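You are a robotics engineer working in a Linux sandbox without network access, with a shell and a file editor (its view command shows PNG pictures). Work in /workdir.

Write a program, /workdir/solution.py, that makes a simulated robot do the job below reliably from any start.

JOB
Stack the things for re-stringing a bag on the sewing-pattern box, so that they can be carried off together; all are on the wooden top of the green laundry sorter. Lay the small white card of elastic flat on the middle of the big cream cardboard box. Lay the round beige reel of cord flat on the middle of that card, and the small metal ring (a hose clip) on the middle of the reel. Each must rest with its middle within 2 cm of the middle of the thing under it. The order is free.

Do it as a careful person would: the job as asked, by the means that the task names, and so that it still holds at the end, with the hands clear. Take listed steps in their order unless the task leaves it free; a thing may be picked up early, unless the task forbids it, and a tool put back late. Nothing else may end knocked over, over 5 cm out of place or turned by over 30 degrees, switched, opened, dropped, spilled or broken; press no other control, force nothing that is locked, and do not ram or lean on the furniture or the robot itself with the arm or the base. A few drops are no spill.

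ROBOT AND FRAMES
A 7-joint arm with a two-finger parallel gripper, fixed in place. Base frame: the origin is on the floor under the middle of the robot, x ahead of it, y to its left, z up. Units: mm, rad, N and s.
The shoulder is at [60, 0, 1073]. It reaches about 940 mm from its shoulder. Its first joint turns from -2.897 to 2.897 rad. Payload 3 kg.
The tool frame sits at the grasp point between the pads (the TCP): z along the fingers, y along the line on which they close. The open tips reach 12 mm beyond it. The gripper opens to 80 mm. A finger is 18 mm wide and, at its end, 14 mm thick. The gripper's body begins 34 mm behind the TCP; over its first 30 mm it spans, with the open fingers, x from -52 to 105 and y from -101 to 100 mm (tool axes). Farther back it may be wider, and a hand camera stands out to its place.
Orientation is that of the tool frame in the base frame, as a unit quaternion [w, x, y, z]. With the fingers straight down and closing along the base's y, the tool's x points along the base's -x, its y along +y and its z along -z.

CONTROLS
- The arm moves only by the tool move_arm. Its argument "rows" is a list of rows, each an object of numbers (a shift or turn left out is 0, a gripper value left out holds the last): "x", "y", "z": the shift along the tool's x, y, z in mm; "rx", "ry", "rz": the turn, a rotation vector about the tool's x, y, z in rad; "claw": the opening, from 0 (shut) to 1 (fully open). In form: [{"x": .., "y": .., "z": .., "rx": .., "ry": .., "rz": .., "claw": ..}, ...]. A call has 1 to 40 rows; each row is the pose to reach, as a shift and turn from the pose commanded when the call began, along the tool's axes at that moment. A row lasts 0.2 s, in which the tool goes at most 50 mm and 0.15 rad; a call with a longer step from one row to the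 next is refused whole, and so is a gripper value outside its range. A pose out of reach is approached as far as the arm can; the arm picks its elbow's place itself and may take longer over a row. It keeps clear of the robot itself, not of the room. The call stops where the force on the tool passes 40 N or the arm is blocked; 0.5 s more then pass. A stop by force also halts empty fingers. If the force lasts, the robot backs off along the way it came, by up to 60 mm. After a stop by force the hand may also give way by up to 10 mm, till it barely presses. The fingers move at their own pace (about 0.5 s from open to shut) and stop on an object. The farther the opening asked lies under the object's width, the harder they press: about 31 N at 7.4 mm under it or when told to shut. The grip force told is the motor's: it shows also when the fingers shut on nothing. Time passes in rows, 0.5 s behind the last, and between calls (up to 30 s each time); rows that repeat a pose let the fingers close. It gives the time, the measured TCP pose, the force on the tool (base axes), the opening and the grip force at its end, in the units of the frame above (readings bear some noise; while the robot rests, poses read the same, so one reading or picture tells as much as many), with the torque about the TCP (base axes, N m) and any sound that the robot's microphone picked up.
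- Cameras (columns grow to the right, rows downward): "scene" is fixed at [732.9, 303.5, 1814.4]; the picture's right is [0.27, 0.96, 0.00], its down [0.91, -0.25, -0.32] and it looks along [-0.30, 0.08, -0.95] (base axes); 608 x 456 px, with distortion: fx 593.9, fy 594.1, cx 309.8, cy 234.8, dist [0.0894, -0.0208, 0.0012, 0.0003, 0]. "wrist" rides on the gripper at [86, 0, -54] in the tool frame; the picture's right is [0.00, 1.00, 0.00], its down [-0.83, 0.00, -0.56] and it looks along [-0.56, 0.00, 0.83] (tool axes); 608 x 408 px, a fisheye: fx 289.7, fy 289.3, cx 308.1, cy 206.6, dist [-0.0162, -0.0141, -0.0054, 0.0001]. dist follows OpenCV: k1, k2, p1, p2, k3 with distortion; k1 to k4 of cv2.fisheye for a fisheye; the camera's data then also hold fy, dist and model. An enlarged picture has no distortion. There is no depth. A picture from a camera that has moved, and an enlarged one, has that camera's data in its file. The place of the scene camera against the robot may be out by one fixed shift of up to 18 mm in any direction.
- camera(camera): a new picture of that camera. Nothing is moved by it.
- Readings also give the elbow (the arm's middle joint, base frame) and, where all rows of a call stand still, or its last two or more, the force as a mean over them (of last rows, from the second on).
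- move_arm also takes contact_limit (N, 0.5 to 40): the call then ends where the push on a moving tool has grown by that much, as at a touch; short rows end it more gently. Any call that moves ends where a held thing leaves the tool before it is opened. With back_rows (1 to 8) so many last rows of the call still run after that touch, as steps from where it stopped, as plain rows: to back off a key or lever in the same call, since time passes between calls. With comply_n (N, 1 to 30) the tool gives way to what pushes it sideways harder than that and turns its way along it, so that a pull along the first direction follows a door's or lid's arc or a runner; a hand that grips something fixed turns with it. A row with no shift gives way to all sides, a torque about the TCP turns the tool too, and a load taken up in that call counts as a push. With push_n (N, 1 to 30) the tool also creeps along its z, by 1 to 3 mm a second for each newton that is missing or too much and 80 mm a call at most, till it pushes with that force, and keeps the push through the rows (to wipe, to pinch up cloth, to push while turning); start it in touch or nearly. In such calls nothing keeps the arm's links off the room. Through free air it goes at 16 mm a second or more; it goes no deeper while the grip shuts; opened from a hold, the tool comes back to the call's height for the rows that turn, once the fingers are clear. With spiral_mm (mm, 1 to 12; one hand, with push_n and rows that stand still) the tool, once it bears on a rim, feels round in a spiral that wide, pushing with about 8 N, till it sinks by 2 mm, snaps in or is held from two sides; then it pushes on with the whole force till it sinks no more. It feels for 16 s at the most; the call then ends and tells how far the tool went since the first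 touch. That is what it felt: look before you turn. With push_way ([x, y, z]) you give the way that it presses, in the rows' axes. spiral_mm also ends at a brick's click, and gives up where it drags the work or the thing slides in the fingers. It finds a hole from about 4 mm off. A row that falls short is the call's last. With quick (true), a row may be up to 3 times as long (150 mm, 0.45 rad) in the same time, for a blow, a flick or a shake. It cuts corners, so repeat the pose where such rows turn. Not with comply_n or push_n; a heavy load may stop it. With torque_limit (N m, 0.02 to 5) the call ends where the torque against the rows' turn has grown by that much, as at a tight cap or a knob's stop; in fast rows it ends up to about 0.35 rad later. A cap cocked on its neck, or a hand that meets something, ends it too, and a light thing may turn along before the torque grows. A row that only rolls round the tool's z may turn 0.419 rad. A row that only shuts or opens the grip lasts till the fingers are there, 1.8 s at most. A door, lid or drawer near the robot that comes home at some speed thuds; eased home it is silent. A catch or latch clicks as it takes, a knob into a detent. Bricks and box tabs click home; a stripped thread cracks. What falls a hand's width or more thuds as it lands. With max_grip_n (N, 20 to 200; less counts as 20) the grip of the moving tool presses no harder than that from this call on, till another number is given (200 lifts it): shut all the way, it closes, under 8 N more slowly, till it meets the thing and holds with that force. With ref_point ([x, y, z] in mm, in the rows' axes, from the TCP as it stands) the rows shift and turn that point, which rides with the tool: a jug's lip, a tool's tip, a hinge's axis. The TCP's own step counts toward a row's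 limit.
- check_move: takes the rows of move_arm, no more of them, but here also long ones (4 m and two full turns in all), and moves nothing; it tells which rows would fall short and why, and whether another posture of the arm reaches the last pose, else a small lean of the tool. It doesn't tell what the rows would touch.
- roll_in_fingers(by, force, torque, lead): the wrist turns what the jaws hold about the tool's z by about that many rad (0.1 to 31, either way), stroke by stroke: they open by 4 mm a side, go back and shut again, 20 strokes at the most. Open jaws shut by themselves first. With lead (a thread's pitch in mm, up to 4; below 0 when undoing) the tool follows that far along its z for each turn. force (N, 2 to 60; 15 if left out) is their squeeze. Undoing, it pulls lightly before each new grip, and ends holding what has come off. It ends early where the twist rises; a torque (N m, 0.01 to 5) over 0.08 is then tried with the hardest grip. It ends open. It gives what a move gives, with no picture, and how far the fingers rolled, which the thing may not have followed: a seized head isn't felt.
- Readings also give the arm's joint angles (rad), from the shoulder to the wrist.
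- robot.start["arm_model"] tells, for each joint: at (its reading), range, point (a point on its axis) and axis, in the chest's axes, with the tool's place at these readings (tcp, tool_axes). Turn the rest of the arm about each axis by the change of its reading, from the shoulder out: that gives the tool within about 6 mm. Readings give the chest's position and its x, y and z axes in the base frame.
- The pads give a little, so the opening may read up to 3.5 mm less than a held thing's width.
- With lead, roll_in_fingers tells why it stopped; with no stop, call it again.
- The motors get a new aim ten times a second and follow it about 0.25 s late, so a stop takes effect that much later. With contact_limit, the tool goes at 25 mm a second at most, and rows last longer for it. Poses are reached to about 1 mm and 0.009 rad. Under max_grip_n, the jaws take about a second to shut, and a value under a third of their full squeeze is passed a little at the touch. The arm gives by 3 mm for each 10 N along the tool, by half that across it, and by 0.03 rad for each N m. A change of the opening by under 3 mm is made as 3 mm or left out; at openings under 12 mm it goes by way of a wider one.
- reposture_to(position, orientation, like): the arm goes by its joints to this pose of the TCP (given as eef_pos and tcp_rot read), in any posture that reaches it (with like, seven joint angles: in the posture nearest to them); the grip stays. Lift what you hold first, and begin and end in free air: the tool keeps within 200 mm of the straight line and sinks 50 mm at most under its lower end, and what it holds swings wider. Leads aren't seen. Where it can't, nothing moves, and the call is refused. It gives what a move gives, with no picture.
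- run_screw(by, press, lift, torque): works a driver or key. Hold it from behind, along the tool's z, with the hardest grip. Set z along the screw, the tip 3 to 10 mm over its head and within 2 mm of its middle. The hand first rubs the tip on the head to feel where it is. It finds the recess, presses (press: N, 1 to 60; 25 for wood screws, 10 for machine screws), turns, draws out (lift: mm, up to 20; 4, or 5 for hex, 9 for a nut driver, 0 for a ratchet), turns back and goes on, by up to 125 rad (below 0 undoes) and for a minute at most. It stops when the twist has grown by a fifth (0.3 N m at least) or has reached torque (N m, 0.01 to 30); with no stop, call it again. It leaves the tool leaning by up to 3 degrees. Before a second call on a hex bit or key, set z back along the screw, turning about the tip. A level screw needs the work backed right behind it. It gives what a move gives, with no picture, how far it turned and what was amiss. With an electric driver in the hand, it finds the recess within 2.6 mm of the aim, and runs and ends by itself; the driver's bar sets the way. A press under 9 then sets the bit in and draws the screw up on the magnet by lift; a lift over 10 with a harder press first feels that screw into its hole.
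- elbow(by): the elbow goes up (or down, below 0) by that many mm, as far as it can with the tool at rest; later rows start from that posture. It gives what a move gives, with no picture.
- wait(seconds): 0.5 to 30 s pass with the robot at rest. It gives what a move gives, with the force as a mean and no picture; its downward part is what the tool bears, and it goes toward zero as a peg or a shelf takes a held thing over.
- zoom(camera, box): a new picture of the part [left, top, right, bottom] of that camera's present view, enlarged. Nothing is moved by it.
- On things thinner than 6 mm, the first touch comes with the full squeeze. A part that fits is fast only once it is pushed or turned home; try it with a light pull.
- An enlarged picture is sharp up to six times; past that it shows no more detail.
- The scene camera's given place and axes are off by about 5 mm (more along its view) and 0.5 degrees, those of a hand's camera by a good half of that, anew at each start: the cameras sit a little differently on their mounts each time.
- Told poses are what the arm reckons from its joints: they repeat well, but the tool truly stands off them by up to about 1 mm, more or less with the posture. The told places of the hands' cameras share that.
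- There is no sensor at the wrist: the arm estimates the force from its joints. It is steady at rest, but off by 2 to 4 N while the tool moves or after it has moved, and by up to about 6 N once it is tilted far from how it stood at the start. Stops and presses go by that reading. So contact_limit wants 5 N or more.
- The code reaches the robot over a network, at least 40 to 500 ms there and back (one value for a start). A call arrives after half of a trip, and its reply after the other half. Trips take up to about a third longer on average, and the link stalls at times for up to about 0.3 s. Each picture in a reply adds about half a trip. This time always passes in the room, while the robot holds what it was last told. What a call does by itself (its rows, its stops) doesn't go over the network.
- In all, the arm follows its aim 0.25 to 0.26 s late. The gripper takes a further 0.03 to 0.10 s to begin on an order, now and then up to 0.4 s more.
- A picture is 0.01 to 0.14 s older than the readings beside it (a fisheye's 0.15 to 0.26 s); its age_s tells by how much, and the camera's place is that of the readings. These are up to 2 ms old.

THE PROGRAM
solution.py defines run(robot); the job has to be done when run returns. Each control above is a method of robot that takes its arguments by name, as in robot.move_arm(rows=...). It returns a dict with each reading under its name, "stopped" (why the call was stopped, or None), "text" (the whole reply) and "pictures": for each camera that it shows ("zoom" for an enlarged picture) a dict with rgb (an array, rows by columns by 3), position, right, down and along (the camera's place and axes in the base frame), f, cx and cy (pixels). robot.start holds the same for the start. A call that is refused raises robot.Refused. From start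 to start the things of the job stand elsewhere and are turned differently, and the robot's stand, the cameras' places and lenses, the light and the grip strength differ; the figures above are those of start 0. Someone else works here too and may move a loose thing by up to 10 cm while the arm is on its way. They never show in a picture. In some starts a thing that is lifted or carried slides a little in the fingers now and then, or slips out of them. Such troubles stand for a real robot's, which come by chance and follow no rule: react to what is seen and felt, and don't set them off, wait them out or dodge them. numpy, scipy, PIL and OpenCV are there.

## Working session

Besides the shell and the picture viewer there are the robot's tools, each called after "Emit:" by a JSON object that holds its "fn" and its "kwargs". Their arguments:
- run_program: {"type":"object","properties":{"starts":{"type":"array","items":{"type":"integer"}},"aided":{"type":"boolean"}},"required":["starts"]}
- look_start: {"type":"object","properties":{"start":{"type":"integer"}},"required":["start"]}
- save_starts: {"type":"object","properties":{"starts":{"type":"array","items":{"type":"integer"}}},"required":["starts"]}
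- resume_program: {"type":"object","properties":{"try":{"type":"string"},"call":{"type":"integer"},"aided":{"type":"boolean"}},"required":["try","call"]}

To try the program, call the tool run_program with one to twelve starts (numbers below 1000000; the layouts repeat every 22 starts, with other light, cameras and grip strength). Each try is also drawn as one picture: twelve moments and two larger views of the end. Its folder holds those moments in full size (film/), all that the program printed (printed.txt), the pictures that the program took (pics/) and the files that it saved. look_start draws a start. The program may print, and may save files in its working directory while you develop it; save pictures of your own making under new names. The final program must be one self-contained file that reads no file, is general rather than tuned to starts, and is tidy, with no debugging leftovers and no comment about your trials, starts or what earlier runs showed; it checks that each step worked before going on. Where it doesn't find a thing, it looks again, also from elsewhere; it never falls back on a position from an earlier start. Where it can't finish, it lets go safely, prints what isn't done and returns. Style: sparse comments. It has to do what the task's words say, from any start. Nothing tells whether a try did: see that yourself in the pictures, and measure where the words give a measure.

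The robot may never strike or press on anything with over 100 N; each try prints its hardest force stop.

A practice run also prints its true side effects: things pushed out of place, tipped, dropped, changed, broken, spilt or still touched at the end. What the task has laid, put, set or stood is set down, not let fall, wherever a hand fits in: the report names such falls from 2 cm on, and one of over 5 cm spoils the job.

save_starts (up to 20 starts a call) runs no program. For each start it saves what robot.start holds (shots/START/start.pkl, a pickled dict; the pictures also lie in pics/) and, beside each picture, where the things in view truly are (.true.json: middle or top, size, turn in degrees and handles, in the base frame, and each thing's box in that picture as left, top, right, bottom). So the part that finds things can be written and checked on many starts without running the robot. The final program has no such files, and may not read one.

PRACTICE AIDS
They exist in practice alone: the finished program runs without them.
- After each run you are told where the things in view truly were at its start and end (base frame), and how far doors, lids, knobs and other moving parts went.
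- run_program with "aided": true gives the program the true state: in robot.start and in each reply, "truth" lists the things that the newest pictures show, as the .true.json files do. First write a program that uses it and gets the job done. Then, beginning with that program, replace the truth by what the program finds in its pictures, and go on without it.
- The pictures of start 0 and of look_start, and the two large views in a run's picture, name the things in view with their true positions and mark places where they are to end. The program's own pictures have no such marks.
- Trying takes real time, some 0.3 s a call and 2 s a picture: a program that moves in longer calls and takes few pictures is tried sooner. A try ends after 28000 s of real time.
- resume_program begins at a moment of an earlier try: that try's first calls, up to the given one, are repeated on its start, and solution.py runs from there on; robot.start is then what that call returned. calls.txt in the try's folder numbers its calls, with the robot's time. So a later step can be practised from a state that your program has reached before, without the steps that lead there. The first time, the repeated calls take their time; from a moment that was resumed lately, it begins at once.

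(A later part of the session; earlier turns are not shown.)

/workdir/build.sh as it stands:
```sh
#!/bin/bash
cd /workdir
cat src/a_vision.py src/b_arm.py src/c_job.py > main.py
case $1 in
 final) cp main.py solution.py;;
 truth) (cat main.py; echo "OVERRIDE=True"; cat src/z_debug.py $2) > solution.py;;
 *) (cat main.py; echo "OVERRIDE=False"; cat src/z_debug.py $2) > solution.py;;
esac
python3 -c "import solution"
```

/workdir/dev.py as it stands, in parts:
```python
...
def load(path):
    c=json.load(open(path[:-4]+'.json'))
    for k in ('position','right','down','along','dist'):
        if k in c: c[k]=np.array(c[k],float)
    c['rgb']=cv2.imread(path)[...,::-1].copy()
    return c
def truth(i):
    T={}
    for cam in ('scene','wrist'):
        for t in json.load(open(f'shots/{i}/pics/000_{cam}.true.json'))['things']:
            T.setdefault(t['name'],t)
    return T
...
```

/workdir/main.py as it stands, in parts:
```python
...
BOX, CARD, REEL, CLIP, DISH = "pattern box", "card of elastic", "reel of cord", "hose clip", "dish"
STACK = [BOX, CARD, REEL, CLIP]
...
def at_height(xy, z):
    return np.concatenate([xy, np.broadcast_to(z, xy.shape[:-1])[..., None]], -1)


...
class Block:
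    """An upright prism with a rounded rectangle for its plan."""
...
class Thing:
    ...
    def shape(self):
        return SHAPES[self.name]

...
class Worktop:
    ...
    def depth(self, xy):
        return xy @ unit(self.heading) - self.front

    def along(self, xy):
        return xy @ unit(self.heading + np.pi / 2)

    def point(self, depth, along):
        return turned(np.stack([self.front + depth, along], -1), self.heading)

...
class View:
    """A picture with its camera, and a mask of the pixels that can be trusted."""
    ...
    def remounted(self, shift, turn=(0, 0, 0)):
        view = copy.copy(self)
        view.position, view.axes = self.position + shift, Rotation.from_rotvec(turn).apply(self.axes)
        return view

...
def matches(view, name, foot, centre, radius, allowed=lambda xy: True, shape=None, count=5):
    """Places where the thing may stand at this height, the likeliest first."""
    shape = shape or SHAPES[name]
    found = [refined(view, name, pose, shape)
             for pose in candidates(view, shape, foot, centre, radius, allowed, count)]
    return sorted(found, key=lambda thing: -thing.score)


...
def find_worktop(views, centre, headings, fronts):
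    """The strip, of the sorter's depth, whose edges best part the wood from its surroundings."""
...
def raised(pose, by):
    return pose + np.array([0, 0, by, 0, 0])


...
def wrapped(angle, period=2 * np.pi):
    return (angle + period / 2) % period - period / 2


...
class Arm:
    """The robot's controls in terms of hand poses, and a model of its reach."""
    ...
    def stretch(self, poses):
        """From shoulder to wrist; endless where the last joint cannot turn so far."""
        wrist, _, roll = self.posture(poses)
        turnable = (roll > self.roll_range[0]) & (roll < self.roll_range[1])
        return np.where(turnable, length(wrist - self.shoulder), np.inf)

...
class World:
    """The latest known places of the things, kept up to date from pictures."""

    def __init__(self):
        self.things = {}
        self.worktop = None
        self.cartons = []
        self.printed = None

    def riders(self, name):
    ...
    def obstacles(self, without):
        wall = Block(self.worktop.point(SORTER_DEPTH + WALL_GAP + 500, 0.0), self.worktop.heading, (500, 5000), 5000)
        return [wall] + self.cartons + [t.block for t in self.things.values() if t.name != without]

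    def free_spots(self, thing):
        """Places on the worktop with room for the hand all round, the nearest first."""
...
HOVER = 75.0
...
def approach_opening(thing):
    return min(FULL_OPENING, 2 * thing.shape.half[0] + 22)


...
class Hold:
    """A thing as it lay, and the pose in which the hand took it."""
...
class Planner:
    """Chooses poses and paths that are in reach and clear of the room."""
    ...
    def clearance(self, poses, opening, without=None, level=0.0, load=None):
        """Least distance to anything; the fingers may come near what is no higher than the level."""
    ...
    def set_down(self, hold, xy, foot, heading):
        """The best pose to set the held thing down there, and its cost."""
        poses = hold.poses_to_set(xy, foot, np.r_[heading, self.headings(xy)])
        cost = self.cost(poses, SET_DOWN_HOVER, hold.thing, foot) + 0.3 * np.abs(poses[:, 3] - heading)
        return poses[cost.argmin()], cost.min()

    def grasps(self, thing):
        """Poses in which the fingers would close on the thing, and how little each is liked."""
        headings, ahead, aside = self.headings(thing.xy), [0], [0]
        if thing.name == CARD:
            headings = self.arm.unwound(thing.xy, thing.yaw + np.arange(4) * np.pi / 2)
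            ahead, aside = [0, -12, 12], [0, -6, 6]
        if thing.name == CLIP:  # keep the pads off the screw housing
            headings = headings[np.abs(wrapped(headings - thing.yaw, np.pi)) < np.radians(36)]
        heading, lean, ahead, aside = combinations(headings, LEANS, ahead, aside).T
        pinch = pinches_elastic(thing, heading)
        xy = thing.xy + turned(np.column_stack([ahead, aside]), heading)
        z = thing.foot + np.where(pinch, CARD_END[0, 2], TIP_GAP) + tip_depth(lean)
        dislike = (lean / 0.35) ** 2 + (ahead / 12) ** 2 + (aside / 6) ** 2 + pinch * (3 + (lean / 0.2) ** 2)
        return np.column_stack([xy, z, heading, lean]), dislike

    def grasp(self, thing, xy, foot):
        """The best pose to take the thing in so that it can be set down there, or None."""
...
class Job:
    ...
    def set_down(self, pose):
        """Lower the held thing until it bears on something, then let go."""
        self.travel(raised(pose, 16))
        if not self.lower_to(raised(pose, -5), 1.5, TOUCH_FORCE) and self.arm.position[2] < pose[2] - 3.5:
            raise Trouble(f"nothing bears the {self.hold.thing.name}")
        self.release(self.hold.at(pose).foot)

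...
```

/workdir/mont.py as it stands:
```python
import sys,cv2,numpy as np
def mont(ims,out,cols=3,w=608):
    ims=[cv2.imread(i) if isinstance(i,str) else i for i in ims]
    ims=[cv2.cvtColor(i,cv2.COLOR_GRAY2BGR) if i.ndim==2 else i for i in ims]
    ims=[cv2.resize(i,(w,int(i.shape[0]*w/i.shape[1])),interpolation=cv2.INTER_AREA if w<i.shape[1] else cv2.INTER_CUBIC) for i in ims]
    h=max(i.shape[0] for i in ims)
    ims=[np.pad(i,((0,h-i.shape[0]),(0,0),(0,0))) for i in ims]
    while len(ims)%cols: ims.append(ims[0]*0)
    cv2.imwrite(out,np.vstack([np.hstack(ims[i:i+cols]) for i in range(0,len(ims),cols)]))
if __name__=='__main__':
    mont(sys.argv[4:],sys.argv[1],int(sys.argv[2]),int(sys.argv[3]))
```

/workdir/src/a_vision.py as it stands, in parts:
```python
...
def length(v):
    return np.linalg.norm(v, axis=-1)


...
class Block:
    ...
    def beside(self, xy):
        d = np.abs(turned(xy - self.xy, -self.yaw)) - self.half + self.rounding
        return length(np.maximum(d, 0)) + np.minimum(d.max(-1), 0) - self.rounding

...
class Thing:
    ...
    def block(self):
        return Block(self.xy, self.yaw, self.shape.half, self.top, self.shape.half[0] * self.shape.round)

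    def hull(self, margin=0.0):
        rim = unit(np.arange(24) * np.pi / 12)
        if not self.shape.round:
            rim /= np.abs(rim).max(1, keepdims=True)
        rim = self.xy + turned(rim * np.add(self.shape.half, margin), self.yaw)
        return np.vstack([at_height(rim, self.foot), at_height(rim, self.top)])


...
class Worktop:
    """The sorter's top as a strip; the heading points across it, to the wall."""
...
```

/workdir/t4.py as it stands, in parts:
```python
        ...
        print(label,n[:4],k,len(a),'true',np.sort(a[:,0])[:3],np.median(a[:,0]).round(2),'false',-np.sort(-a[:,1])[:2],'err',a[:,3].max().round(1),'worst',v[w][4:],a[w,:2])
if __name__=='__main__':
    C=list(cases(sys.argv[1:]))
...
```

View /workdir/runs/007_start0/film.png

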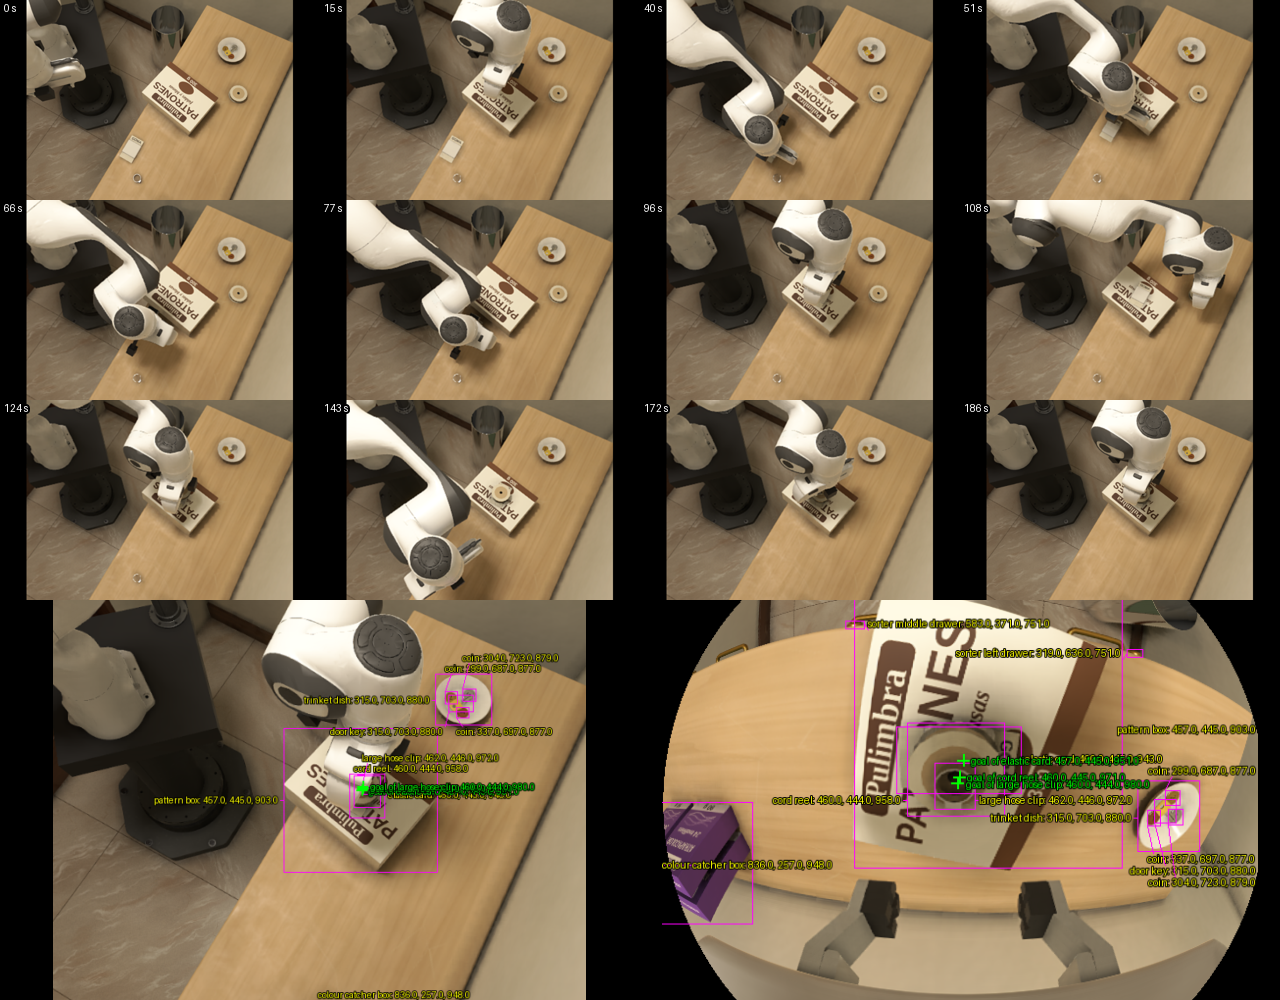

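Emit:
{"fn": "run_program", "kwargs": {"starts": [3,4,5,7,9], "aided": true}}

```text
start 3: the program ran to its end; ended at 210 s after 117 calls; force stops 0; side effects: none; picture: runs/008_start3/film.png
truly, at the start (base frame, mm): elastic card middle [576.0, 301.0, 873.0], turned 45.0 degrees; pattern box middle [508.0, 639.0, 903.0], turned 96.0 degrees; cord reel middle [334.0, 494.0, 878.0], turned -133.0 degrees; large hose clip middle [762.0, 486.0, 872.0], turned 82.0 degrees
truly, at the end (base frame, mm): elastic card middle [508.0, 640.0, 943.0], turned 106.0 degrees; pattern box middle [508.0, 639.0, 903.0], turned 96.0 degrees; cord reel middle [508.0, 640.0, 958.0], turned -133.0 degrees; large hose clip middle [507.0, 640.0, 972.0], turned 81.0 degrees; coin middle [297.0, 737.0, 877.0], turned 155.0 degrees; door key middle [275.0, 743.0, 880.0], turned 105.0 degrees; trinket dish middle [275.0, 743.0, 880.0], turned 75.0 degrees; coin middle [258.0, 727.0, 877.0], turned 75.0 degrees; coin middle [264.0, 763.0, 879.0], turned 114.0 degrees; sorter left drawer middle [319.0, 636.0, 751.0], slid to 0.0 (shut 0.0, open 257.0)
truly, parts that move: sorter left drawer slides from 0 (shut) to 257 (open) mm: 0 at the start, 0 to 0 on the way, 0 at the end; sorter middle drawer slides from 0 (shut) to 257 (open) mm: 0 at the start, 0 to 0 on the way, 0 at the end; sorter right drawer slides from 0 (shut) to 257 (open) mm: 0 at the start, 0 to 0 on the way, 0 at the end
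Trying again: the card of elastic is not in the fingers.
Done: the card, the reel and the hose clip are stacked on the box.

start 4: the program ran to its end; ended at 170 s after 97 calls; force stops 0; side effects: none; picture: runs/008_start4/film.png
truly, at the start (base frame, mm): elastic card middle [603.0, 189.0, 873.0], turned 45.0 degrees; pattern box middle [525.0, 531.0, 903.0], turned -151.0 degrees; cord reel middle [431.0, 667.0, 878.0], turned 132.0 degrees; large hose clip middle [656.0, 242.0, 872.0], turned 14.0 degrees; colour catcher box middle [730.0, 292.0, 948.0], turned -45.0 degrees
truly, at the end (base frame, mm): elastic card middle [526.0, 531.0, 943.0], turned 45.0 degrees; pattern box middle [526.0, 531.0, 903.0], turned -151.0 degrees; cord reel middle [527.0, 530.0, 958.0], turned 132.0 degrees; large hose clip middle [527.0, 530.0, 972.0], turned 14.0 degrees; colour catcher box middle [730.0, 292.0, 948.0], turned -45.0 degrees; colour catcher box middle [771.0, 331.0, 948.0], turned -43.0 degrees; coin middle [285.0, 679.0, 877.0], turned 155.0 degrees; door key middle [263.0, 685.0, 880.0], turned 105.0 degrees; trinket dish middle [263.0, 684.0, 880.0], turned 75.0 degrees; coin middle [246.0, 668.0, 877.0], turned 75.0 degrees; coin middle [252.0, 704.0, 879.0], turned 114.0 degrees
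truly, parts that move: sorter middle drawer slides from 0 (shut) to 257 (open) mm: 0 at the start, 0 to 0 on the way, 0 at the end; sorter right drawer slides from 0 (shut) to 257 (open) mm: 0 at the start, 0 to 0 on the way, 0 at the end; sorter left drawer slides from 0 (shut) to 257 (open) mm: 0 at the start, 0 to 0 on the way, 0 at the end
Trying again: the card of elastic is not in the fingers.
Done: the card, the reel and the hose clip are stacked on the box.

start 5: the program ran to its end; ended at 398 s after 211 calls; force stops 0; side effects: none; picture: runs/008_start5/film.png
truly, at the start (base frame, mm): elastic card middle [728.0, 288.0, 873.0], turned 45.0 degrees; pattern box middle [587.0, 660.0, 903.0], turned 40.0 degrees; cord reel middle [481.0, 455.0, 878.0], turned 96.0 degrees; large hose clip middle [636.0, 487.0, 872.0], turned 27.0 degrees
truly, at the end (base frame, mm): elastic card middle [590.0, 661.0, 943.0], turned -35.0 degrees; pattern box middle [587.0, 660.0, 903.0], turned 40.0 degrees; cord reel middle [591.0, 661.0, 958.0], turned 91.0 degrees; large hose clip middle [636.0, 487.0, 872.0], turned 27.0 degrees; colour catcher box middle [836.0, 327.0, 948.0], turned -45.0 degrees; colour catcher box middle [877.0, 366.0, 948.0], turned -43.0 degrees; colour catcher box middle [930.0, 239.0, 948.0], turned -42.0 degrees; colour catcher box middle [970.0, 275.0, 948.0], turned -47.0 degrees; coin middle [329.0, 726.0, 877.0], turned 155.0 degrees; door key middle [308.0, 732.0, 880.0], turned 105.0 degrees; trinket dish middle [308.0, 732.0, 880.0], turned 75.0 degrees
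truly, parts that move: sorter middle drawer slides from 0 (shut) to 257 (open) mm: 0 at the start, 0 to 0 on the way, 0 at the end; sorter left drawer slides from 0 (shut) to 257 (open) mm: 0 at the start, 0 to 0 on the way, 0 at the end; sorter right drawer slides from 0 (shut) to 257 (open) mm: 0 at the start, 0 to 0 on the way, 0 at the end
Trying again: the card of elastic has been moved.
Trying again: the reel of cord is not in the fingers.
Trying again: the hand does not fit round the hose clip.
Trying again: the hand does not fit round the hose clip.
Trying again: the hand does not fit round the hose clip.
Trying again: the hand does not fit round the hose clip.
Trying again: the hand does not fit round the hose clip.
Trying again: the hand does not fit round the hose clip.
Trying again: the hand does not fit round the hose clip.
Trying again: the hand does not fit round the hose clip.
Trying again: the hand does not fit round the hose clip.
Trying again: the hand does not fit round the hose clip.
Trying again: the hand does not fit round the hose clip.
Trying again: the hand does not fit round the hose clip.
Trying again: the hand does not fit round the hose clip.
Trying again: the hand does not fit round the hose clip.
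Trying again: the hand does not fit round the hose clip.
Trying again: the hand does not fit round the hose clip.
Trying again: the hand does not fit round the hose clip.
Trying again: the hand does not fit round the hose clip.
Trying again: the hand does not fit round the hose clip.
Traceback (most recent call last):
. File "solution.py", line 1249, in run
.   job.stack()
.   ~~~~~~~~~^^
. File "solution.py", line 1243, in stack
.   raise Trouble("too many tries")
<run_path>.Trouble: too many tries
During handling of the above exception, another exception occurred:
Traceback (most recent call last):
. File "solution.py", line 1317, in run
.   try: _run(_Spy(robot))
.        ~~~~^^^^^^^^^^^^^
. File "solution.py", line 1251, in run
.   except (Trouble, robot.Refused) as trouble:
.       print(f"Not done ({trouble}). Not stacked: {', '.join(n for n in STACK[1:] if n not in job.laid)}.")
.       job.let_go()
TypeError: catching classes that do not inherit from BaseException is not allowed

start 7: the program ran to its end; ended at 741 s after 365 calls; force stops 0; side effects: none; picture: runs/008_start7/film.png
truly, at the start (base frame, mm): elastic card middle [398.0, 505.0, 873.0], turned 45.0 degrees; pattern box middle [516.0, 631.0, 903.0], turned 145.0 degrees; cord reel middle [369.0, 750.0, 878.0], turned 169.0 degrees; large hose clip middle [681.0, 498.0, 872.0], turned -108.0 degrees; colour catcher box middle [765.0, 327.0, 948.0], turned -45.0 degrees; colour catcher box middle [859.0, 239.0, 948.0], turned -42.0 degrees
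truly, at the end (base frame, mm): elastic card middle [517.0, 631.0, 943.0], turned 45.0 degrees; pattern box middle [516.0, 631.0, 903.0], turned 145.0 degrees; cord reel middle [516.0, 631.0, 958.0], turned 119.0 degrees; large hose clip middle [681.0, 498.0, 872.0], turned -108.0 degrees; colour catcher box middle [765.0, 327.0, 948.0], turned -45.0 degrees; colour catcher box middle [806.0, 366.0, 948.0], turned -43.0 degrees; colour catcher box middle [859.0, 239.0, 948.0], turned -42.0 degrees; colour catcher box middle [899.0, 275.0, 948.0], turned -47.0 degrees
truly, parts that move: sorter middle drawer slides from 0 (shut) to 257 (open) mm: 0 at the start, 0 to 0 on the way, 0 at the end; sorter left drawer slides from 0 (shut) to 257 (open) mm: 0 at the start, 0 to 0 on the way, 0 at the end
Trying again: the card of elastic does not keep still.
Trying again: the hand does not fit round the hose clip.
Trying again: the hand does not fit round the hose clip.
Trying again: the hand does not fit round the hose clip.
Trying again: the hand does not fit round the hose clip.
Trying again: the hand does not fit round the hose clip.
Trying again: the hand does not fit round the hose clip.
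Trying again: the hand does not fit round the hose clip.
Trying again: the hand does not fit round the hose clip.
Trying again: the hand does not fit round the hose clip.
Trying again: the hand does not fit round the hose clip.
Trying again: the hand does not fit round the hose clip.
Trying again: the hand does not fit round the hose clip.
Trying again: the hand does not fit round the hose clip.
Trying again: the hand does not fit round the hose clip.
Trying again: the hand does not fit round the hose clip.
Trying again: the hand does not fit round the hose clip.
Trying again: the hand does not fit round the hose clip.
Trying again: the hand does not fit round the hose clip.
Trying again: the hand does not fit round the hose clip.
Trying again: the hand does not fit round the hose clip.
Trying again: the hand does not fit round the hose clip.
Traceback (most recent call last):
. File "solution.py", line 1249, in run
.   job.stack()
.   ~~~~~~~~~^^
. File "solution.py", line 1243, in stack
.   raise Trouble("too many tries")
<run_path>.Trouble: too many tries
During handling of the above exception, another exception occurred:
Traceback (most recent call last):
. File "solution.py", line 1317, in run
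.   try: _run(_Spy(robot))
.        ~~~~^^^^^^^^^^^^^
. File "solution.py", line 1251, in run
.   except (Trouble, robot.Refused) as trouble:
.       print(f"Not done ({trouble}). Not stacked: {', '.join(n for n in STACK[1:] if n not in job.laid)}.")
.       job.let_go()
TypeError: catching classes that do not inherit from BaseException is not allowed

start 9: the program ran to its end; ended at 369 s after 163 calls; force stops 0; side effects: none; picture: runs/008_start9/film.png
truly, at the start (base frame, mm): elastic card middle [516.0, 241.0, 873.0], turned 45.0 degrees; pattern box middle [374.0, 522.0, 903.0], turned 148.0 degrees; cord reel middle [417.0, 793.0, 878.0], turned -115.0 degrees; large hose clip middle [603.0, 602.0, 872.0], turned -163.0 degrees; colour catcher box middle [730.0, 292.0, 948.0], turned -45.0 degrees
truly, at the end (base frame, mm): elastic card middle [376.0, 523.0, 943.0], turned 65.0 degrees; pattern box middle [374.0, 523.0, 903.0], turned 148.0 degrees; cord reel middle [375.0, 525.0, 958.0], turned -101.0 degrees; large hose clip middle [375.0, 524.0, 972.0], turned -163.0 degrees; coin middle [288.0, 755.0, 877.0], turned 155.0 degrees; coin middle [249.0, 745.0, 877.0], turned 75.0 degrees; door key middle [266.0, 761.0, 880.0], turned 105.0 degrees; trinket dish middle [266.0, 761.0, 880.0], turned 75.0 degrees; coin middle [255.0, 781.0, 879.0], turned 114.0 degrees; colour catcher box middle [730.0, 292.0, 948.0], turned -45.0 degrees
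truly, parts that move: sorter middle drawer slides from 0 (shut) to 257 (open) mm: 0 at the start, 0 to 0 on the way, 0 at the end; sorter left drawer slides from 0 (shut) to 257 (open) mm: 0 at the start, 0 to 0 on the way, 0 at the end; sorter right drawer slides from 0 (shut) to 257 (open) mm: 0 at the start, 0 to 0 on the way, 0 at the end
Trying again: the card of elastic does not keep still.
Trying again: the hand does not fit round the hose clip.
Trying again: the hand does not fit round the hose clip.
Trying again: the hand does not fit round the hose clip.
Trying again: the hand does not fit round the hose clip.
Trying again: the hand does not fit round the hose clip.
Trying again: the hand does not fit round the hose clip.
Done: the card, the reel and the hose clip are stacked on the box.
```

```bash
cd /workdir && cat > lg.sh <<'E'
#!/bin/bash
# lg.sh run from to
sed -n "${2:-1},${3:-400}p" runs/$1/log.txt | sed 's/ q7 [-0-9. ]*st/ st/; s/stopped in row//; s/; the comm.*//; s/the force on the tool changed by as much as was asked/TOUCH/' | cut -c1-150
E
chmod +x lg.sh; for s in 5 7 9; do echo == $s; grep -n "does not fit" runs/008_start$s/log.txt | head -1; n=$(grep -n "does not fit" runs/008_start$s/log.txt | head -1 | cut -d: -f1); ./lg.sh 008_start$s $((n-7)) $n; done; echo; ./lg.sh 008_start7 8 42
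```

```text
== 5
149:Trying again: the hand does not fit round the hose clip.
   see 099_zoom hose [635.9 487. ] foot 868 score 0.38 ERR [-0.1  0. ] dz 0 dyaw 1
 100 t176.5 mv13 [ 619.6  475.4 1074.    40.5    0.1] F [-0.5, 1.4, -0.9] op 79.9 0.1 st 679.0  
   see 101_wrist patt [586.7 661.1] foot 868 score 0.19 ERR [-0.3  1.1] dz 0 dyaw 0
   see 101_wrist card [590.  661.5] foot 938 score 0.11 ERR [0.  0.5] dz 0 dyaw -1
   see 101_wrist reel [590.9 662.4] foot 948 score 0.32 ERR [-0.1  1.4] dz 0 dyaw 0
   top 45.2 583 cartons [1043.1  251.6][ 93.3 288.5] dist 183 true 203 stickout 9
   see 102_zoom hose [635.2 486.7] foot 868 score 0.35 ERR [-0.8 -0.3] dz 0 dyaw 1
Trying again: the hand does not fit round the hose clip.
== 7
212:Trying again: the hand does not fit round the hose clip.
   top 45.3 533 cartons [997.6 218.7][ 94.6 316.8] dist 99 true 112 stickout 2
   see 122_zoom hose [679.4 499. ] foot 868 score 0.35 ERR [-1.6  1. ] dz 0 dyaw -4
 123 t268.6 mv3 [ 601.8  420.4 1073.    37.4    0.4] F [-1.1, 0.2, -1.1] op 79.6 0.0 st 631.0  
   see 124_wrist patt [511.4 630.9] foot 868 score 0.20 ERR [-4.6 -0.1] dz 0 dyaw 1
   see 124_wrist card NOT FOUND
   see 124_wrist reel [512.3 631.1] foot 948 score 0.32 ERR [-3.7  0.1] dz 0 dyaw 0
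   top 45.3 533 cartons [1022.2  188.6][ 95.1 351.5] dist 113 true 127 stickout 2
Trying again: the hand does not fit round the hose clip.
== 9
186:Trying again: the hand does not fit round the hose clip.
   see 101_zoom hose [604.  602.3] foot 868 score 0.37 ERR [1.  0.3] dz 0 dyaw -1
 102 t243.7 mv13 [ 520.3  516.4 1072.7   47.9   -0.3] F [-0.8, -3.3, -0.7] op 80.0 0.1 st 639.0  
   see 103_wrist patt [372.8 521.7] foot 868 score 0.15 ERR [-1.2 -1.3] dz 0 dyaw 1
   see 103_wrist card [371.6 519.5] foot 938 score 0.09 ERR [-3.4 -3.5] dz 0 dyaw 4
   see 103_wrist reel [373.4 522.8] foot 948 score 0.30 ERR [-1.6 -1.2] dz 0 dyaw 0
   top 44.9 484 cartons [851.1 282.1][ 73.5 197.5] dist 206 true 252 stickout 53
   see 104_zoom hose [600.8 600.6] foot 868 score 0.36 ERR [-2.2 -1.4] dz 0 dyaw -1
Trying again: the hand does not fit round the hose clip.

   see 004_zoom hose [701.5 496.3] foot 868 score 0.36 ERR [20.5 -1.7] dz 0 dyaw -4
 5 t14.8 mv14 [ 506.8  600.1 1073.5   53.1   -0.1] F [0.2, -0.3, -0.6] op 80.0 0.1 st 692.0  
   see 006_wrist patt [513.3 630.1] foot 868 score 0.21 ERR [-2.7 -0.9] dz 0 dyaw 1
 7 t18.0 mv7 [ 351.9  467.5 1073.1   57.9    0.5] F [-0.9, 1.6, -0.4] op 80.0 0.1 st 505.0  
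   see 008_wrist patt NOT FOUND
   see 008_wrist card [396.6 504.4] foot 868 score 0.20 ERR [-1.4 -0.6] dz 0 dyaw 0
   see 008_wrist reel NOT FOUND
   top 45.3 532 cartons [860.  311.9][ 76.3 179.1] dist 283 true 337 stickout 32
 9 t20.8 mv3 [ 396.7  504.9 1071.9   56.5   -0.4] F [0.9, 0.1, 0.6] op 80.0 0.0 st 560.0  
   see 010_wrist patt [513.3 631.4] foot 868 score 0.20 ERR [-2.7  0.4] dz 0 dyaw 1
   see 010_wrist card [396.9 505. ] foot 868 score 0.21 ERR [-1.1  0. ] dz 0 dyaw 1
   see 010_wrist reel NOT FOUND
   top 45.1 533 cartons [858.4 312.2][ 76.3 180. ] dist 280 true 332 stickout 32
   see 010_wrist card [397.1 505. ] foot 868 score 0.21 ERR [-0.9  0. ] dz 0 dyaw 1
 11 t24.1 mv3 [ 396.7  504.9 1071.9   56.5   -0.3] F [1.0, -0.1, 0.6] op 75.0 0.0 st 559.0  
 12 t26.2 mv4 [396.2 505.3 961.9  45.6   5. ] F [-1.0, -1.0, -2.2] op 75.0 0.1 st 509.0  
   see 013_wrist patt NOT FOUND
   see 013_wrist card [396.7 504.6] foot 868 score 0.21 ERR [-1.3 -0.4] dz 0 dyaw 0
 14 t31.1 mv13 [396.8 504.3 902.2  45.3   4.8] F [-0.5, -0.8, 0.5] op 75.0 0.0 st 502.0  
   see 015_wrist card [397.6 505.8] foot 868 score 0.15 ERR [-0.4  0.8] dz 0 dyaw 0
 16 t35.4 mv15 [396.9 504.9 886.5  45.3   4.8] F [-1.2, 0.7, 0.3] op 75.0 0.1 st 502.0  15: TOUCH
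 17 t38.0 mv3 [396.8 504.7 886.8  45.3   4.7] F [-0.9, 2.0, 0.7] op 49.2 17.8 st 502.0  
 18 t39.4 mv4 [396.6 504.8 910.8  45.3   4.8] F [-1.6, -0.2, -1.2] op 49.2 17.9 st 503.0  
 19 t41.0 mv4 [397.1 504.9 992.   45.3   4.8] F [0.6, 0.9, -0.8] op 49.2 17.1 st 516.0  
 20 t43.0 mv7 [512.9 632.2 991.6  45.3   4.8] F [0.9, 0.8, -0.8] op 49.2 17.7 st 683.0  
   held true-model [ 2.1 -0.9] 0.2 tilt 0
   see 021_wrist patt [514.5 630.1] foot 868 score 0.17 ERR [-1.5 -0.9] dz 0 dyaw 1
 22 t44.6 mv2 [514.9 629.2 973.3  45.3   4.8] F [-2.0, 1.3, 1.0] op 49.2 17.2 st 679.0  
 23 t48.4 mv16 [515.  630.3 956.5  45.2   4.6] F [-0.8, 1.7, 2.8] op 49.2 17.6 st 678.0  16: TOUCH
 24 t49.9 mv3 [515.  630.3 956.5  45.2   4.6] F [-0.5, 1.5, 1.9] op 75.0 0.0 st 678.0  
 25 t51.3 mv4 [514.8 630.7 991.8  45.3   4.5] F [-0.6, -0.2, -2.5] op 75.0 0.1 st 684.0  
 26 t52.8 mv4 [ 488.4  599.  1072.    54.     0.2] F [-2.0, 2.0, -1.4] op 75.0 0.1 st 679.0  
   see 027_wrist patt [513.7 631.1] foot 868 score 0.21 ERR [-2.3  0.1] dz 0 dyaw 1
   see 027_wrist card [516.3 632.1] foot 938 score 0.19 ERR [-0.7  1.1] dz 0 dyaw -1
   top 45.1 533 cartons [859.8 312.1][ 76.3 179.1] dist 283 true 333 stickout 32
```

```bash
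cd /workdir && ./lg.sh 008_start7 43 112 | grep -v "   top" | sed 's/ F \[.*\] op/ op/'
```

```text
 28 t57.7 mv6 [ 339.9  685.  1073.4   66.7   -0. ] op 75.0 0.1 st 684.0  
   see 029_wrist patt [514.3 631.3] foot 868 score 0.21 ERR [-1.7  0.3] dz 0 dyaw 1
   see 029_wrist card [517.5 631. ] foot 938 score 0.23 ERR [ 0.5 -0. ] dz 0 dyaw 0
   see 029_wrist reel [366.5 749. ] foot 868 score 0.39 ERR [-2.5 -1. ] dz 0 dyaw 0
   see 029_wrist dish [202.6 811.1] foot 868 score 0.42 ERR [-3.4 -0.9] dz 0 dyaw 0
   see 029_wrist reel [366.5 749. ] foot 868 score 0.39 ERR [-2.5 -1. ] dz 0 dyaw 0
 30 t63.6 mv3 [ 340.3  684.9 1073.5   66.6    0.1] op 80.0 0.1 st 684.0  
 31 t65.2 mv3 [ 305.2  650.5 1074.    66.6    0.1] op 80.0 0.0 st 641.0  
 32 t69.5 mv18 [ 331.4  713.2 1072.5  175.3  -25.1] op 80.0 0.0 st 681.0  
 33 t71.1 mv5 [365.7 749.  959.3 175.2 -25.1] op 80.0 0.1 st 704.0  
   see 034_wrist patt [515.  629.4] foot 868 score 0.04 ERR [-1.  -1.6] dz 0 dyaw 0
   see 034_wrist reel [368.2 748.3] foot 868 score 0.39 ERR [-0.8 -1.7] dz 0 dyaw 0
 35 t73.2 mv2 [368.7 748.8 959.3 175.3 -25.1] op 80.0 0.1 st 704.0  
 36 t76.1 mv11 [367.5 748.3 910.6 174.9 -24.7] op 80.0 0.0 st 701.0  
   see 037_wrist reel [367.5 748.2] foot 868 score 0.38 ERR [-1.5 -1.8] dz 0 dyaw 0
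 38 t79.3 mv10 [369.  748.  884.1 174.9 -24.7] op 80.0 0.0 st 701.0  
 39 t81.2 mv3 [369.2 747.9 884.3 174.9 -24.7] op 62.8 25.5 st 701.0  
 40 t82.6 mv4 [368.1 748.  908.8 174.9 -24.7] op 62.8 25.8 st 701.0  
 41 t84.3 mv5 [368.2 747.3 999.3 174.9 -24.8] op 62.8 25.8 st 708.0  
 42 t86.6 mv8 [ 519.7  629.1 1000.4  175.   -24.9] op 62.8 25.9 st 661.0  
   held true-model [-0.3  0.2] -0.1 tilt 0
   see 043_wrist patt [514.6 630.3] foot 868 score 0.22 ERR [-1.4 -0.7] dz 0 dyaw 1
   see 043_wrist card NOT FOUND
 44 t89.0 mv4 [ 518.9  628.7 1072.6  174.9  -25. ] op 62.8 25.8 st 674.0  
 45 t90.4 mv3 [ 489.1  600.2 1073.6  174.9  -25. ] op 62.8 26.2 st 637.0  
 46 t94.9 mv19 [ 489.3  600.3 1072.5   54.5   -0.6] op 62.8 25.6 st 684.0  
   held true-model [ 4.1 -0.9] -12.2 tilt 24
   see 047_wrist patt [513.6 631. ] foot 868 score 0.20 ERR [-2.4 -0. ] dz 0 dyaw 1
   see 047_wrist card [515.6 631.3] foot 938 score 0.21 ERR [-1.4  0.3] dz 0 dyaw -1
   see 047_wrist patt [513.5 630.8] foot 868 score 0.20 ERR [-2.5 -0.2] dz 0 dyaw 1
   see 047_wrist card [515.6 631.3] foot 938 score 0.20 ERR [-1.4  0.3] dz 0 dyaw -1
 48 t102.8 mv18 [ 489.   600.4 1072.6  165.   -24.7] op 62.8 25.9 st 652.0  
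 49 t104.0 mv3 [ 516.6  630.4 1073.   165.3  -24.8] op 62.8 26.1 st 688.0  
 50 t105.5 mv4 [516.4 631.  998.4 165.3 -24.7] op 62.8 26.9 st 674.0  
   held true-model [0.3 0.4] -0.1 tilt 0
   see 051_wrist patt [514.  630.4] foot 868 score 0.22 ERR [-2.  -0.6] dz 0 dyaw 1
   see 051_wrist card NOT FOUND
 52 t107.8 mv4 [ 516.2  631.4 1073.4  165.3  -24.7] op 62.8 26.0 st 689.0  
 53 t109.1 mv3 [ 487.9  600.2 1072.9  165.3  -24.7] op 62.8 25.5 st 651.0  
 54 t113.3 mv18 [ 488.7  600.2 1073.1   54.    -0.2] op 62.8 25.9 st 682.0  
   held true-model [ 3.2 -1. ] -12.8 tilt 25
   see 055_wrist patt [513.1 630.6] foot 868 score 0.20 ERR [-2.9 -0.4] dz 0 dyaw 1
   see 055_wrist card [515.  630.8] foot 938 score 0.22 ERR [-2.  -0.2] dz 0 dyaw -1
   see 055_wrist patt [512.9 630.6] foot 868 score 0.20 ERR [-3.1 -0.4] dz 0 dyaw 1
   see 055_wrist card [515.  630.9] foot 938 score 0.22 ERR [-2.  -0.1] dz 0 dyaw -1
 56 t121.7 mv18 [ 488.4  600.3 1072.9  -54.4  -24.5] op 62.8 25.7 st 654.0  
 57 t123.0 mv3 [ 514.1  631.2 1073.7  -54.9  -24.5] op 62.8 25.3 st 691.0  
 58 t124.4 mv4 [514.6 632.2 998.8 -54.8 -24.9] op 62.8 25.8 st 677.0  
   held true-model [2.2 0.7] 0.5 tilt 0
   see 059_wrist patt [515.8 631.3] foot 868 score 0.22 ERR [-0.2  0.3] dz 0 dyaw 1
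   see 059_wrist card NOT FOUND
 60 t128.2 mv4 [ 515.   632.3 1073.3  -54.6  -24.8] op 62.8 25.6 st 693.0  
 61 t129.5 mv3 [ 490.1  600.8 1073.2  -54.6  -24.8] op 62.8 25.8 st 655.0  
 62 t133.8 mv18 [ 489.8  601.3 1073.    53.7    0. ] op 62.8 26.2 st 683.0  
   held true-model [ 4.5 -1.2] -12.7 tilt 25
   see 063_wrist patt [513.4 630.7] foot 868 score 0.20 ERR [-2.6 -0.3] dz 0 dyaw 1
   see 063_wrist card [515.5 631.1] foot 938 score 0.24 ERR [-1.5  0.1] dz 0 dyaw -1
   see 063_wrist patt [513.4 630.7] foot 868 score 0.20 ERR [-2.6 -0.3] dz 0 dyaw 1
   see 063_wrist card [515.5 631.1] foot 938 score 0.24 ERR [-1.5  0.1] dz 0 dyaw -1
 64 t141.6 mv18 [ 490.2  600.3 1072.6  -54.5  -24.6] op 62.8 25.4 st 655.0  
 65 t142.9 mv3 [ 515.2  632.5 1072.9  -54.5  -24.5] op 62.8 25.8 st 693.0  
 66 t144.3 mv4 [ 514.4  632.5 1000.   -54.9  -24.8] op 62.8 25.5 st 677.0  
   held true-model [2.5 0.7] -0.7 tilt 0
   see 067_wrist patt [516.1 631.3] foot 868 score 0.22 ERR [0.1 0.3] dz 0 dyaw 1
   see 067_wrist card NOT FOUND
 68 t147.6 mv4 [ 514.7  632.1 1072.7  -54.9  -24.9] op 62.8 25.8 st 692.0  
```

```bash
cd /workdir && cat > t5.py <<'E'
from dev import *
from main import *
import sys,types
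np.set_printoptions(precision=1,suppress=True,linewidth=220)
N={BOX:'pattern box',CARD:'elastic card',REEL:'cord reel',CLIP:'large hose clip',DISH:'trinket dish'}
def world(i):
    S=pickle.load(open(f'shots/{i}/start.pkl','rb'));T=truth(i)
    al=[t for cam in('scene','wrist') for t in json.load(open(f'shots/{i}/pics/000_{cam}.true.json'))['things']]
    W=World()
    for n in N:
        if N[n] in T: t=T[N[n]];W.things[n]=Thing(n,np.array(t['centre'][:2],float),868.,np.radians(t['yaw']))
    box=W.things[BOX];v=View(S['pictures']['scene']);b=matches(v,BOX,868,box.xy,50)[0];v=v.remounted(at_height(box.xy-b.xy,0.))
    w=find_worktop([v],box.xy,[np.pi/4],np.arange(-411,0));w.front=33+round((w.front-33)/50)*50;W.worktop=w
    P=[t for t in al if t['name']=='colour catcher box']
    if P: a=max(w.along(np.array(t['centre'][:2])) for t in P)
    else: a=-410
    W.cartons=[Block(w.point(240+28.,a-64.),np.pi/4,(52,123),868+160.)]
    return Arm(types.SimpleNamespace(start=S)),W
def deg(p): return None if p is None else np.r_[p[:3],np.degrees(p[3:])]
if __name__=='__main__':
  for i in map(int,sys.argv[1:]):
    arm,W=world(i);P=Planner(arm,W);box=W.things[BOX];foot=box.top
    print(i,'front',W.worktop.front,'carton along',W.worktop.along(W.cartons[0].xy).round()+123,{n[:4]:(int(W.worktop.depth(t.xy)),int(W.worktop.along(t.xy))) for n,t in W.things.items()})
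    for n in STACK[1:]:
        t=W.things[n];g=P.grasp(t,box.xy,foot)
        if g is None: print('   ',n,'NONE')
        else:
            s,c=P.set_down(Hold(t,g),box.xy,foot,g[3])
            print('   ',n[:4],deg(g)[3:],'clear',P.clearance(g[None],approach_opening(t),n,868),'st',arm.stretch(raised(g,HOVER)[None]),'set',deg(s)[3:],arm.stretch(s[None]),'rel',wrapped(np.degrees(g[3]-t.yaw),180).round())
        W.things[n]=replace(t,xy=box.xy,foot=foot);foot+=t.shape.height
E
python3 - <<'E'
import re
p='/workdir/src/c_job.py';s=open(p).read()
s=s.replace('''        if thing.name == CLIP:  # keep the pads off the screw housing
            headings = headings[np.abs(wrapped(headings - thing.yaw, np.pi)) < np.radians(36)]
''','')
s=s.replace('''        return np.column_stack([xy, z, heading, lean]), dislike
''','''        if thing.name == CLIP:  # the pads should miss the screw housing, or else meet it squarely
            dislike += np.interp(np.degrees(np.abs(wrapped(heading - thing.yaw, np.pi))),
                                 (25, 36, 45, 70, 80, 90), (0, 0.5, 8, 8, 4, 3))
        return np.column_stack([xy, z, heading, lean]), dislike
''')
open(p,'w').write(s)
E
./build.sh dev; time python3 t5.py 0 1 2 3 4 5 6 7 8 9 10 11
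```

```text
0 front 533 carton along -351.0 {'patt': (104, -8), 'card': (43, -247), 'reel': (285, 121), 'hose': (111, -321)}
    card [-45.   0.] clear [53.4] st [492.9] set [-45.   0.] [515.5] rel -90.0
    reel [55. 10.] clear [24.4] st [675.] set [55. 10.] [480.5] rel 33.0
    hose [5. 0.] clear [39.7] st [582.5] set [5. 0.] [521.3] rel -23.0
1 front 433 carton along -351.0 {'patt': (206, -150), 'card': (79, -450), 'reel': (334, 86), 'hose': (105, -333)}
    card [-45.   0.] clear [32.3] st [542.2] set [-45.   0.] [526.3] rel 90.0
    reel [25. 15.] clear [28.9] st [608.9] set [25. 15.] [474.6] rel -57.0
    hose [-15.  -5.] clear [26.9] st [512.] set [-15.  -5.] [544.9] rel 31.0
2 front 533 carton along -300.0 {'patt': (261, -133), 'card': (52, -16), 'reel': (97, 120), 'hose': (120, -354)}
    card [-45.   0.] clear [40.4] st [464.4] set [-45.   0.] [674.5] rel 90.0
    reel [-5.  5.] clear [84.2] st [522.1] set [-5.  5.] [662.3] rel 29.0
    hose [-95. -20.] clear [21.5] st [582.2] set [-75. -20.] [653.6] rel -21.0
3 front 533 carton along -351.0 {'patt': (278, 92), 'card': (87, -194), 'reel': (52, 113), 'hose': (349, -195)}
    card [-45.  10.] clear [80.8] st [509.9] set [ 5. 10.] [674.7] rel -90.0
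    reel [-5. 10.] clear [60.9] st [472.3] set [15. 10.] [671.2] rel -52.0
    hose [45. 25.] clear [30.1] st [689.] set [45. 25.] [617.9] rel -37.0
4 front 483 carton along -251.0 {'patt': (263, 4), 'card': (77, -292), 'reel': (293, 166), 'hose': (151, -292)}
    card [-45.   0.] clear [12.5] st [495.1] set [-45.   0.] [623.6] rel -90.0
    reel [-45. -10.] clear [16.6] st [671.9] set [-45. -10.] [623.9] rel 3.0
    hose [15. 20.] clear [24.] st [493.] set [15. 20.] [571.3] rel 1.0
5 front 583 carton along -351.0 {'patt': (298, 51), 'card': (135, -311), 'reel': (78, -18), 'hose': (211, -105)}
    card [135. -25.] clear [33.] st [619.8] set [225. -25.] [678.7] rel -90.0
    reel [ 5. 25.] clear [30.1] st [485.6] set [45. 25.] [679.3] rel 89.0
    hose [115.  25.] clear [30.1] st [654.8] set [55. 25.] [680.4] rel 88.0
6 front 483 carton along -351.0 {'patt': (205, -7), 'card': (279, -258), 'reel': (52, 67), 'hose': (90, -299), 'dish': (135, 249)}
    card [-45.  10.] clear [26.5] st [660.1] set [-35.  10.] [563.1] rel 90.0
    reel [15. 15.] clear [22.8] st [390.2] set [15. 15.] [523.5] rel 65.0
    hose [15.  0.] clear [52.8] st [509.9] set [15.  0.] [571.1] rel -24.0
7 front 533 carton along -251.0 {'patt': (278, 81), 'card': (105, 75), 'reel': (258, 269), 'hose': (300, -129)}
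    card [45.  5.] clear [39.3] st [509.7] set [45.  5.] [677.9] rel -0.0
    reel [-5. 25.] clear [21.2] st [705.8] set [-5. 25.] [656.6] rel 6.0
    hose [95. 15.] clear [9.6] st [684.7] set [95. 15.] [659.5] rel 23.0
8 front 583 carton along -351.0 {'patt': (87, -48), 'card': (91, -306), 'reel': (70, 181), 'hose': (246, -185)}
    card [-45.   0.] clear [24.3] st [604.1] set [-45.   0.] [546.7] rel -90.0
    reel [-5.  0.] clear [26.7] st [569.7] set [-5.  0.] [548.3] rel 38.0
    hose [175. -15.] clear [30.2] st [677.1] set [175. -15.] [518.8] rel 30.0
9 front 483 carton along -251.0 {'patt': (150, 104), 'card': (52, -194), 'reel': (372, 265), 'hose': (369, 0)}
    card [-45.   0.] clear [64.8] st [437.2] set [-35.   0.] [528.] rel -90.0
    reel [45. 30.] clear [11.8] st [696.6] set [45. 30.] [436.2] rel -20.0
    hose [55. 30.] clear [10.] st [632.3] set [55. 30.] [432.2] rel 38.0
10 front 533 carton along -351.0 {'patt': (110, 159), 'card': (290, -106), 'reel': (53, 357), 'hose': (94, -119)}
    card [-45.   5.] clear [25.9] st [693.8] set [-25.   5.] [552.8] rel -90.0
    reel [-5.  0.] clear [44.2] st [594.6] set [-5.  0.] [554.3] rel -73.0
    hose [25.  0.] clear [87.] st [509.9] set [25.  0.] [558.1] rel -17.0
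11 front 483 carton along -351.0 {'patt': (295, 70), 'card': (98, -242), 'reel': (39, 48), 'hose': (282, -110), 'dish': (186, 383)}
    card [-45.   0.] clear [78.6] st [495.7] set [5. 0.] [662.1] rel -90.0
    reel [5. 0.] clear [47.9] st [410.7] set [5. 0.] [663.4] rel -31.0
    hose [115.  10.] clear [25.1] st [635.9] set [65. 10.] [630.4] rel 25.0
real	0m15.986s
user	0m15.508s
sys	0m0.661s
```

```bash
cd /workdir && nproc && cat > t6.py <<'E'
import os
os.environ['OMP_NUM_THREADS']='1';os.environ['OPENBLAS_NUM_THREADS']='1'
from t5 import *
from multiprocessing import Pool
arm,_=world(0)
def sample_world(seed):
    rng=np.random.default_rng(seed);W=World();w=W.worktop=Worktop(np.pi/4,rng.choice([433,483,483,533,533,583])-2.)
    a=rng.choice([-351,-351,-300,-251.]);W.cartons=[Block(w.point(285.,a-100.),np.pi/4,(72+8,100+10),1028.)]
    W.things[DISH]=Thing(DISH,w.point(rng.uniform(135,190),a+rng.uniform(520,700)),868.)
    for n in STACK:
        while 1:
            t=Thing(n,w.point(rng.uniform(39,374),a+rng.uniform(-110,720)),868.,np.pi/4 if n==CARD else rng.uniform(0,7))
            h=t.hull()[:,:2]
            if not 430<length(t.xy-(60,0))<872 or w.depth(h).max()>404 or (n==BOX and not 85<w.depth(t.xy)<300): continue
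            if all(b.beside(h).min()>(45 if b.top>930 else 30) and t.block.beside(b.xy)>0 for b in W.obstacles(None)[1:]): break
        W.things[n]=t
    return W,a
def one(seed):
    W,a=sample_world(seed);P=Planner(arm,W);box=W.things[BOX];foot=box.top;out=[];w=W.worktop
    for n in STACK[1:]:
        t=W.things[n];g=P.grasp(t,box.xy,foot)
        if g is None:
            alt=any(P.grasp(t,xy,868.) is not None for xy in W.free_spots(t)[:12:3])
            out.append(f"{seed} {n[:4]} {'aside' if alt else 'NONE'} depth {w.depth(t.xy):.0f} r {length(t.xy-(60,0)):.0f} carton {W.cartons[0].beside(t.xy):.0f} box {box.block.beside(t.xy):.0f} | boxdepth {w.depth(box.xy):.0f} r {length(box.xy-(60,0)):.0f}")
        W.things[n]=replace(t,xy=box.xy,foot=foot);foot+=t.shape.height
    return out
if __name__=='__main__':
    R=Pool().map(one,range(int(sys.argv[1])))
    print('\n'.join(sum(R,[])[:45]));print(sum(any('NONE' in x for x in r) for r in R),'of',len(R),'aside',sum(any('aside' in x for x in r) for r in R))
E
time python3 t6.py 200
```

```text
2
1 reel NONE depth 364 r 805 carton 308 box 111 | boxdepth 133 r 573
9 hose NONE depth 339 r 779 carton 155 box 77 | boxdepth 185 r 630
15 hose NONE depth 325 r 864 carton 223 box 95 | boxdepth 122 r 664
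27 card NONE depth 351 r 742 carton 299 box 83 | boxdepth 137 r 525
28 reel NONE depth 370 r 867 carton 80 box 204 | boxdepth 257 r 760
35 card NONE depth 325 r 742 carton 96 box 155 | boxdepth 93 r 487
36 hose NONE depth 352 r 826 carton 60 box 292 | boxdepth 174 r 630
37 hose NONE depth 293 r 704 carton 72 box 104 | boxdepth 104 r 510
44 hose NONE depth 136 r 691 carton 69 box 59 | boxdepth 94 r 598
57 reel NONE depth 366 r 756 carton 290 box 118 | boxdepth 153 r 543
61 reel NONE depth 259 r 731 carton 78 box 83 | boxdepth 277 r 718
64 hose NONE depth 333 r 832 carton 67 box 125 | boxdepth 226 r 722
68 card NONE depth 367 r 831 carton 96 box 164 | boxdepth 254 r 694
80 hose NONE depth 273 r 872 carton 564 box 65 | boxdepth 238 r 786
81 hose NONE depth 347 r 773 carton 59 box 80 | boxdepth 244 r 634
84 reel NONE depth 352 r 849 carton 128 box 87 | boxdepth 162 r 655
97 hose NONE depth 369 r 763 carton 339 box 93 | boxdepth 256 r 647
102 reel NONE depth 372 r 839 carton 82 box 308 | boxdepth 139 r 596
106 reel NONE depth 342 r 836 carton 104 box 121 | boxdepth 126 r 616
109 reel NONE depth 340 r 853 carton 452 box 90 | boxdepth 150 r 652
122 card NONE depth 312 r 855 carton 113 box 75 | boxdepth 161 r 700
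134 hose NONE depth 351 r 853 carton 349 box 110 | boxdepth 154 r 668
143 reel NONE depth 251 r 813 carton 495 box 89 | boxdepth 180 r 719
178 reel NONE depth 360 r 850 carton 236 box 81 | boxdepth 166 r 659
191 hose NONE depth 356 r 745 carton 208 box 84 | boxdepth 210 r 604
25 of 200 aside 0
real	1m52.062s
user	3m31.300s
sys	0m7.771s
```

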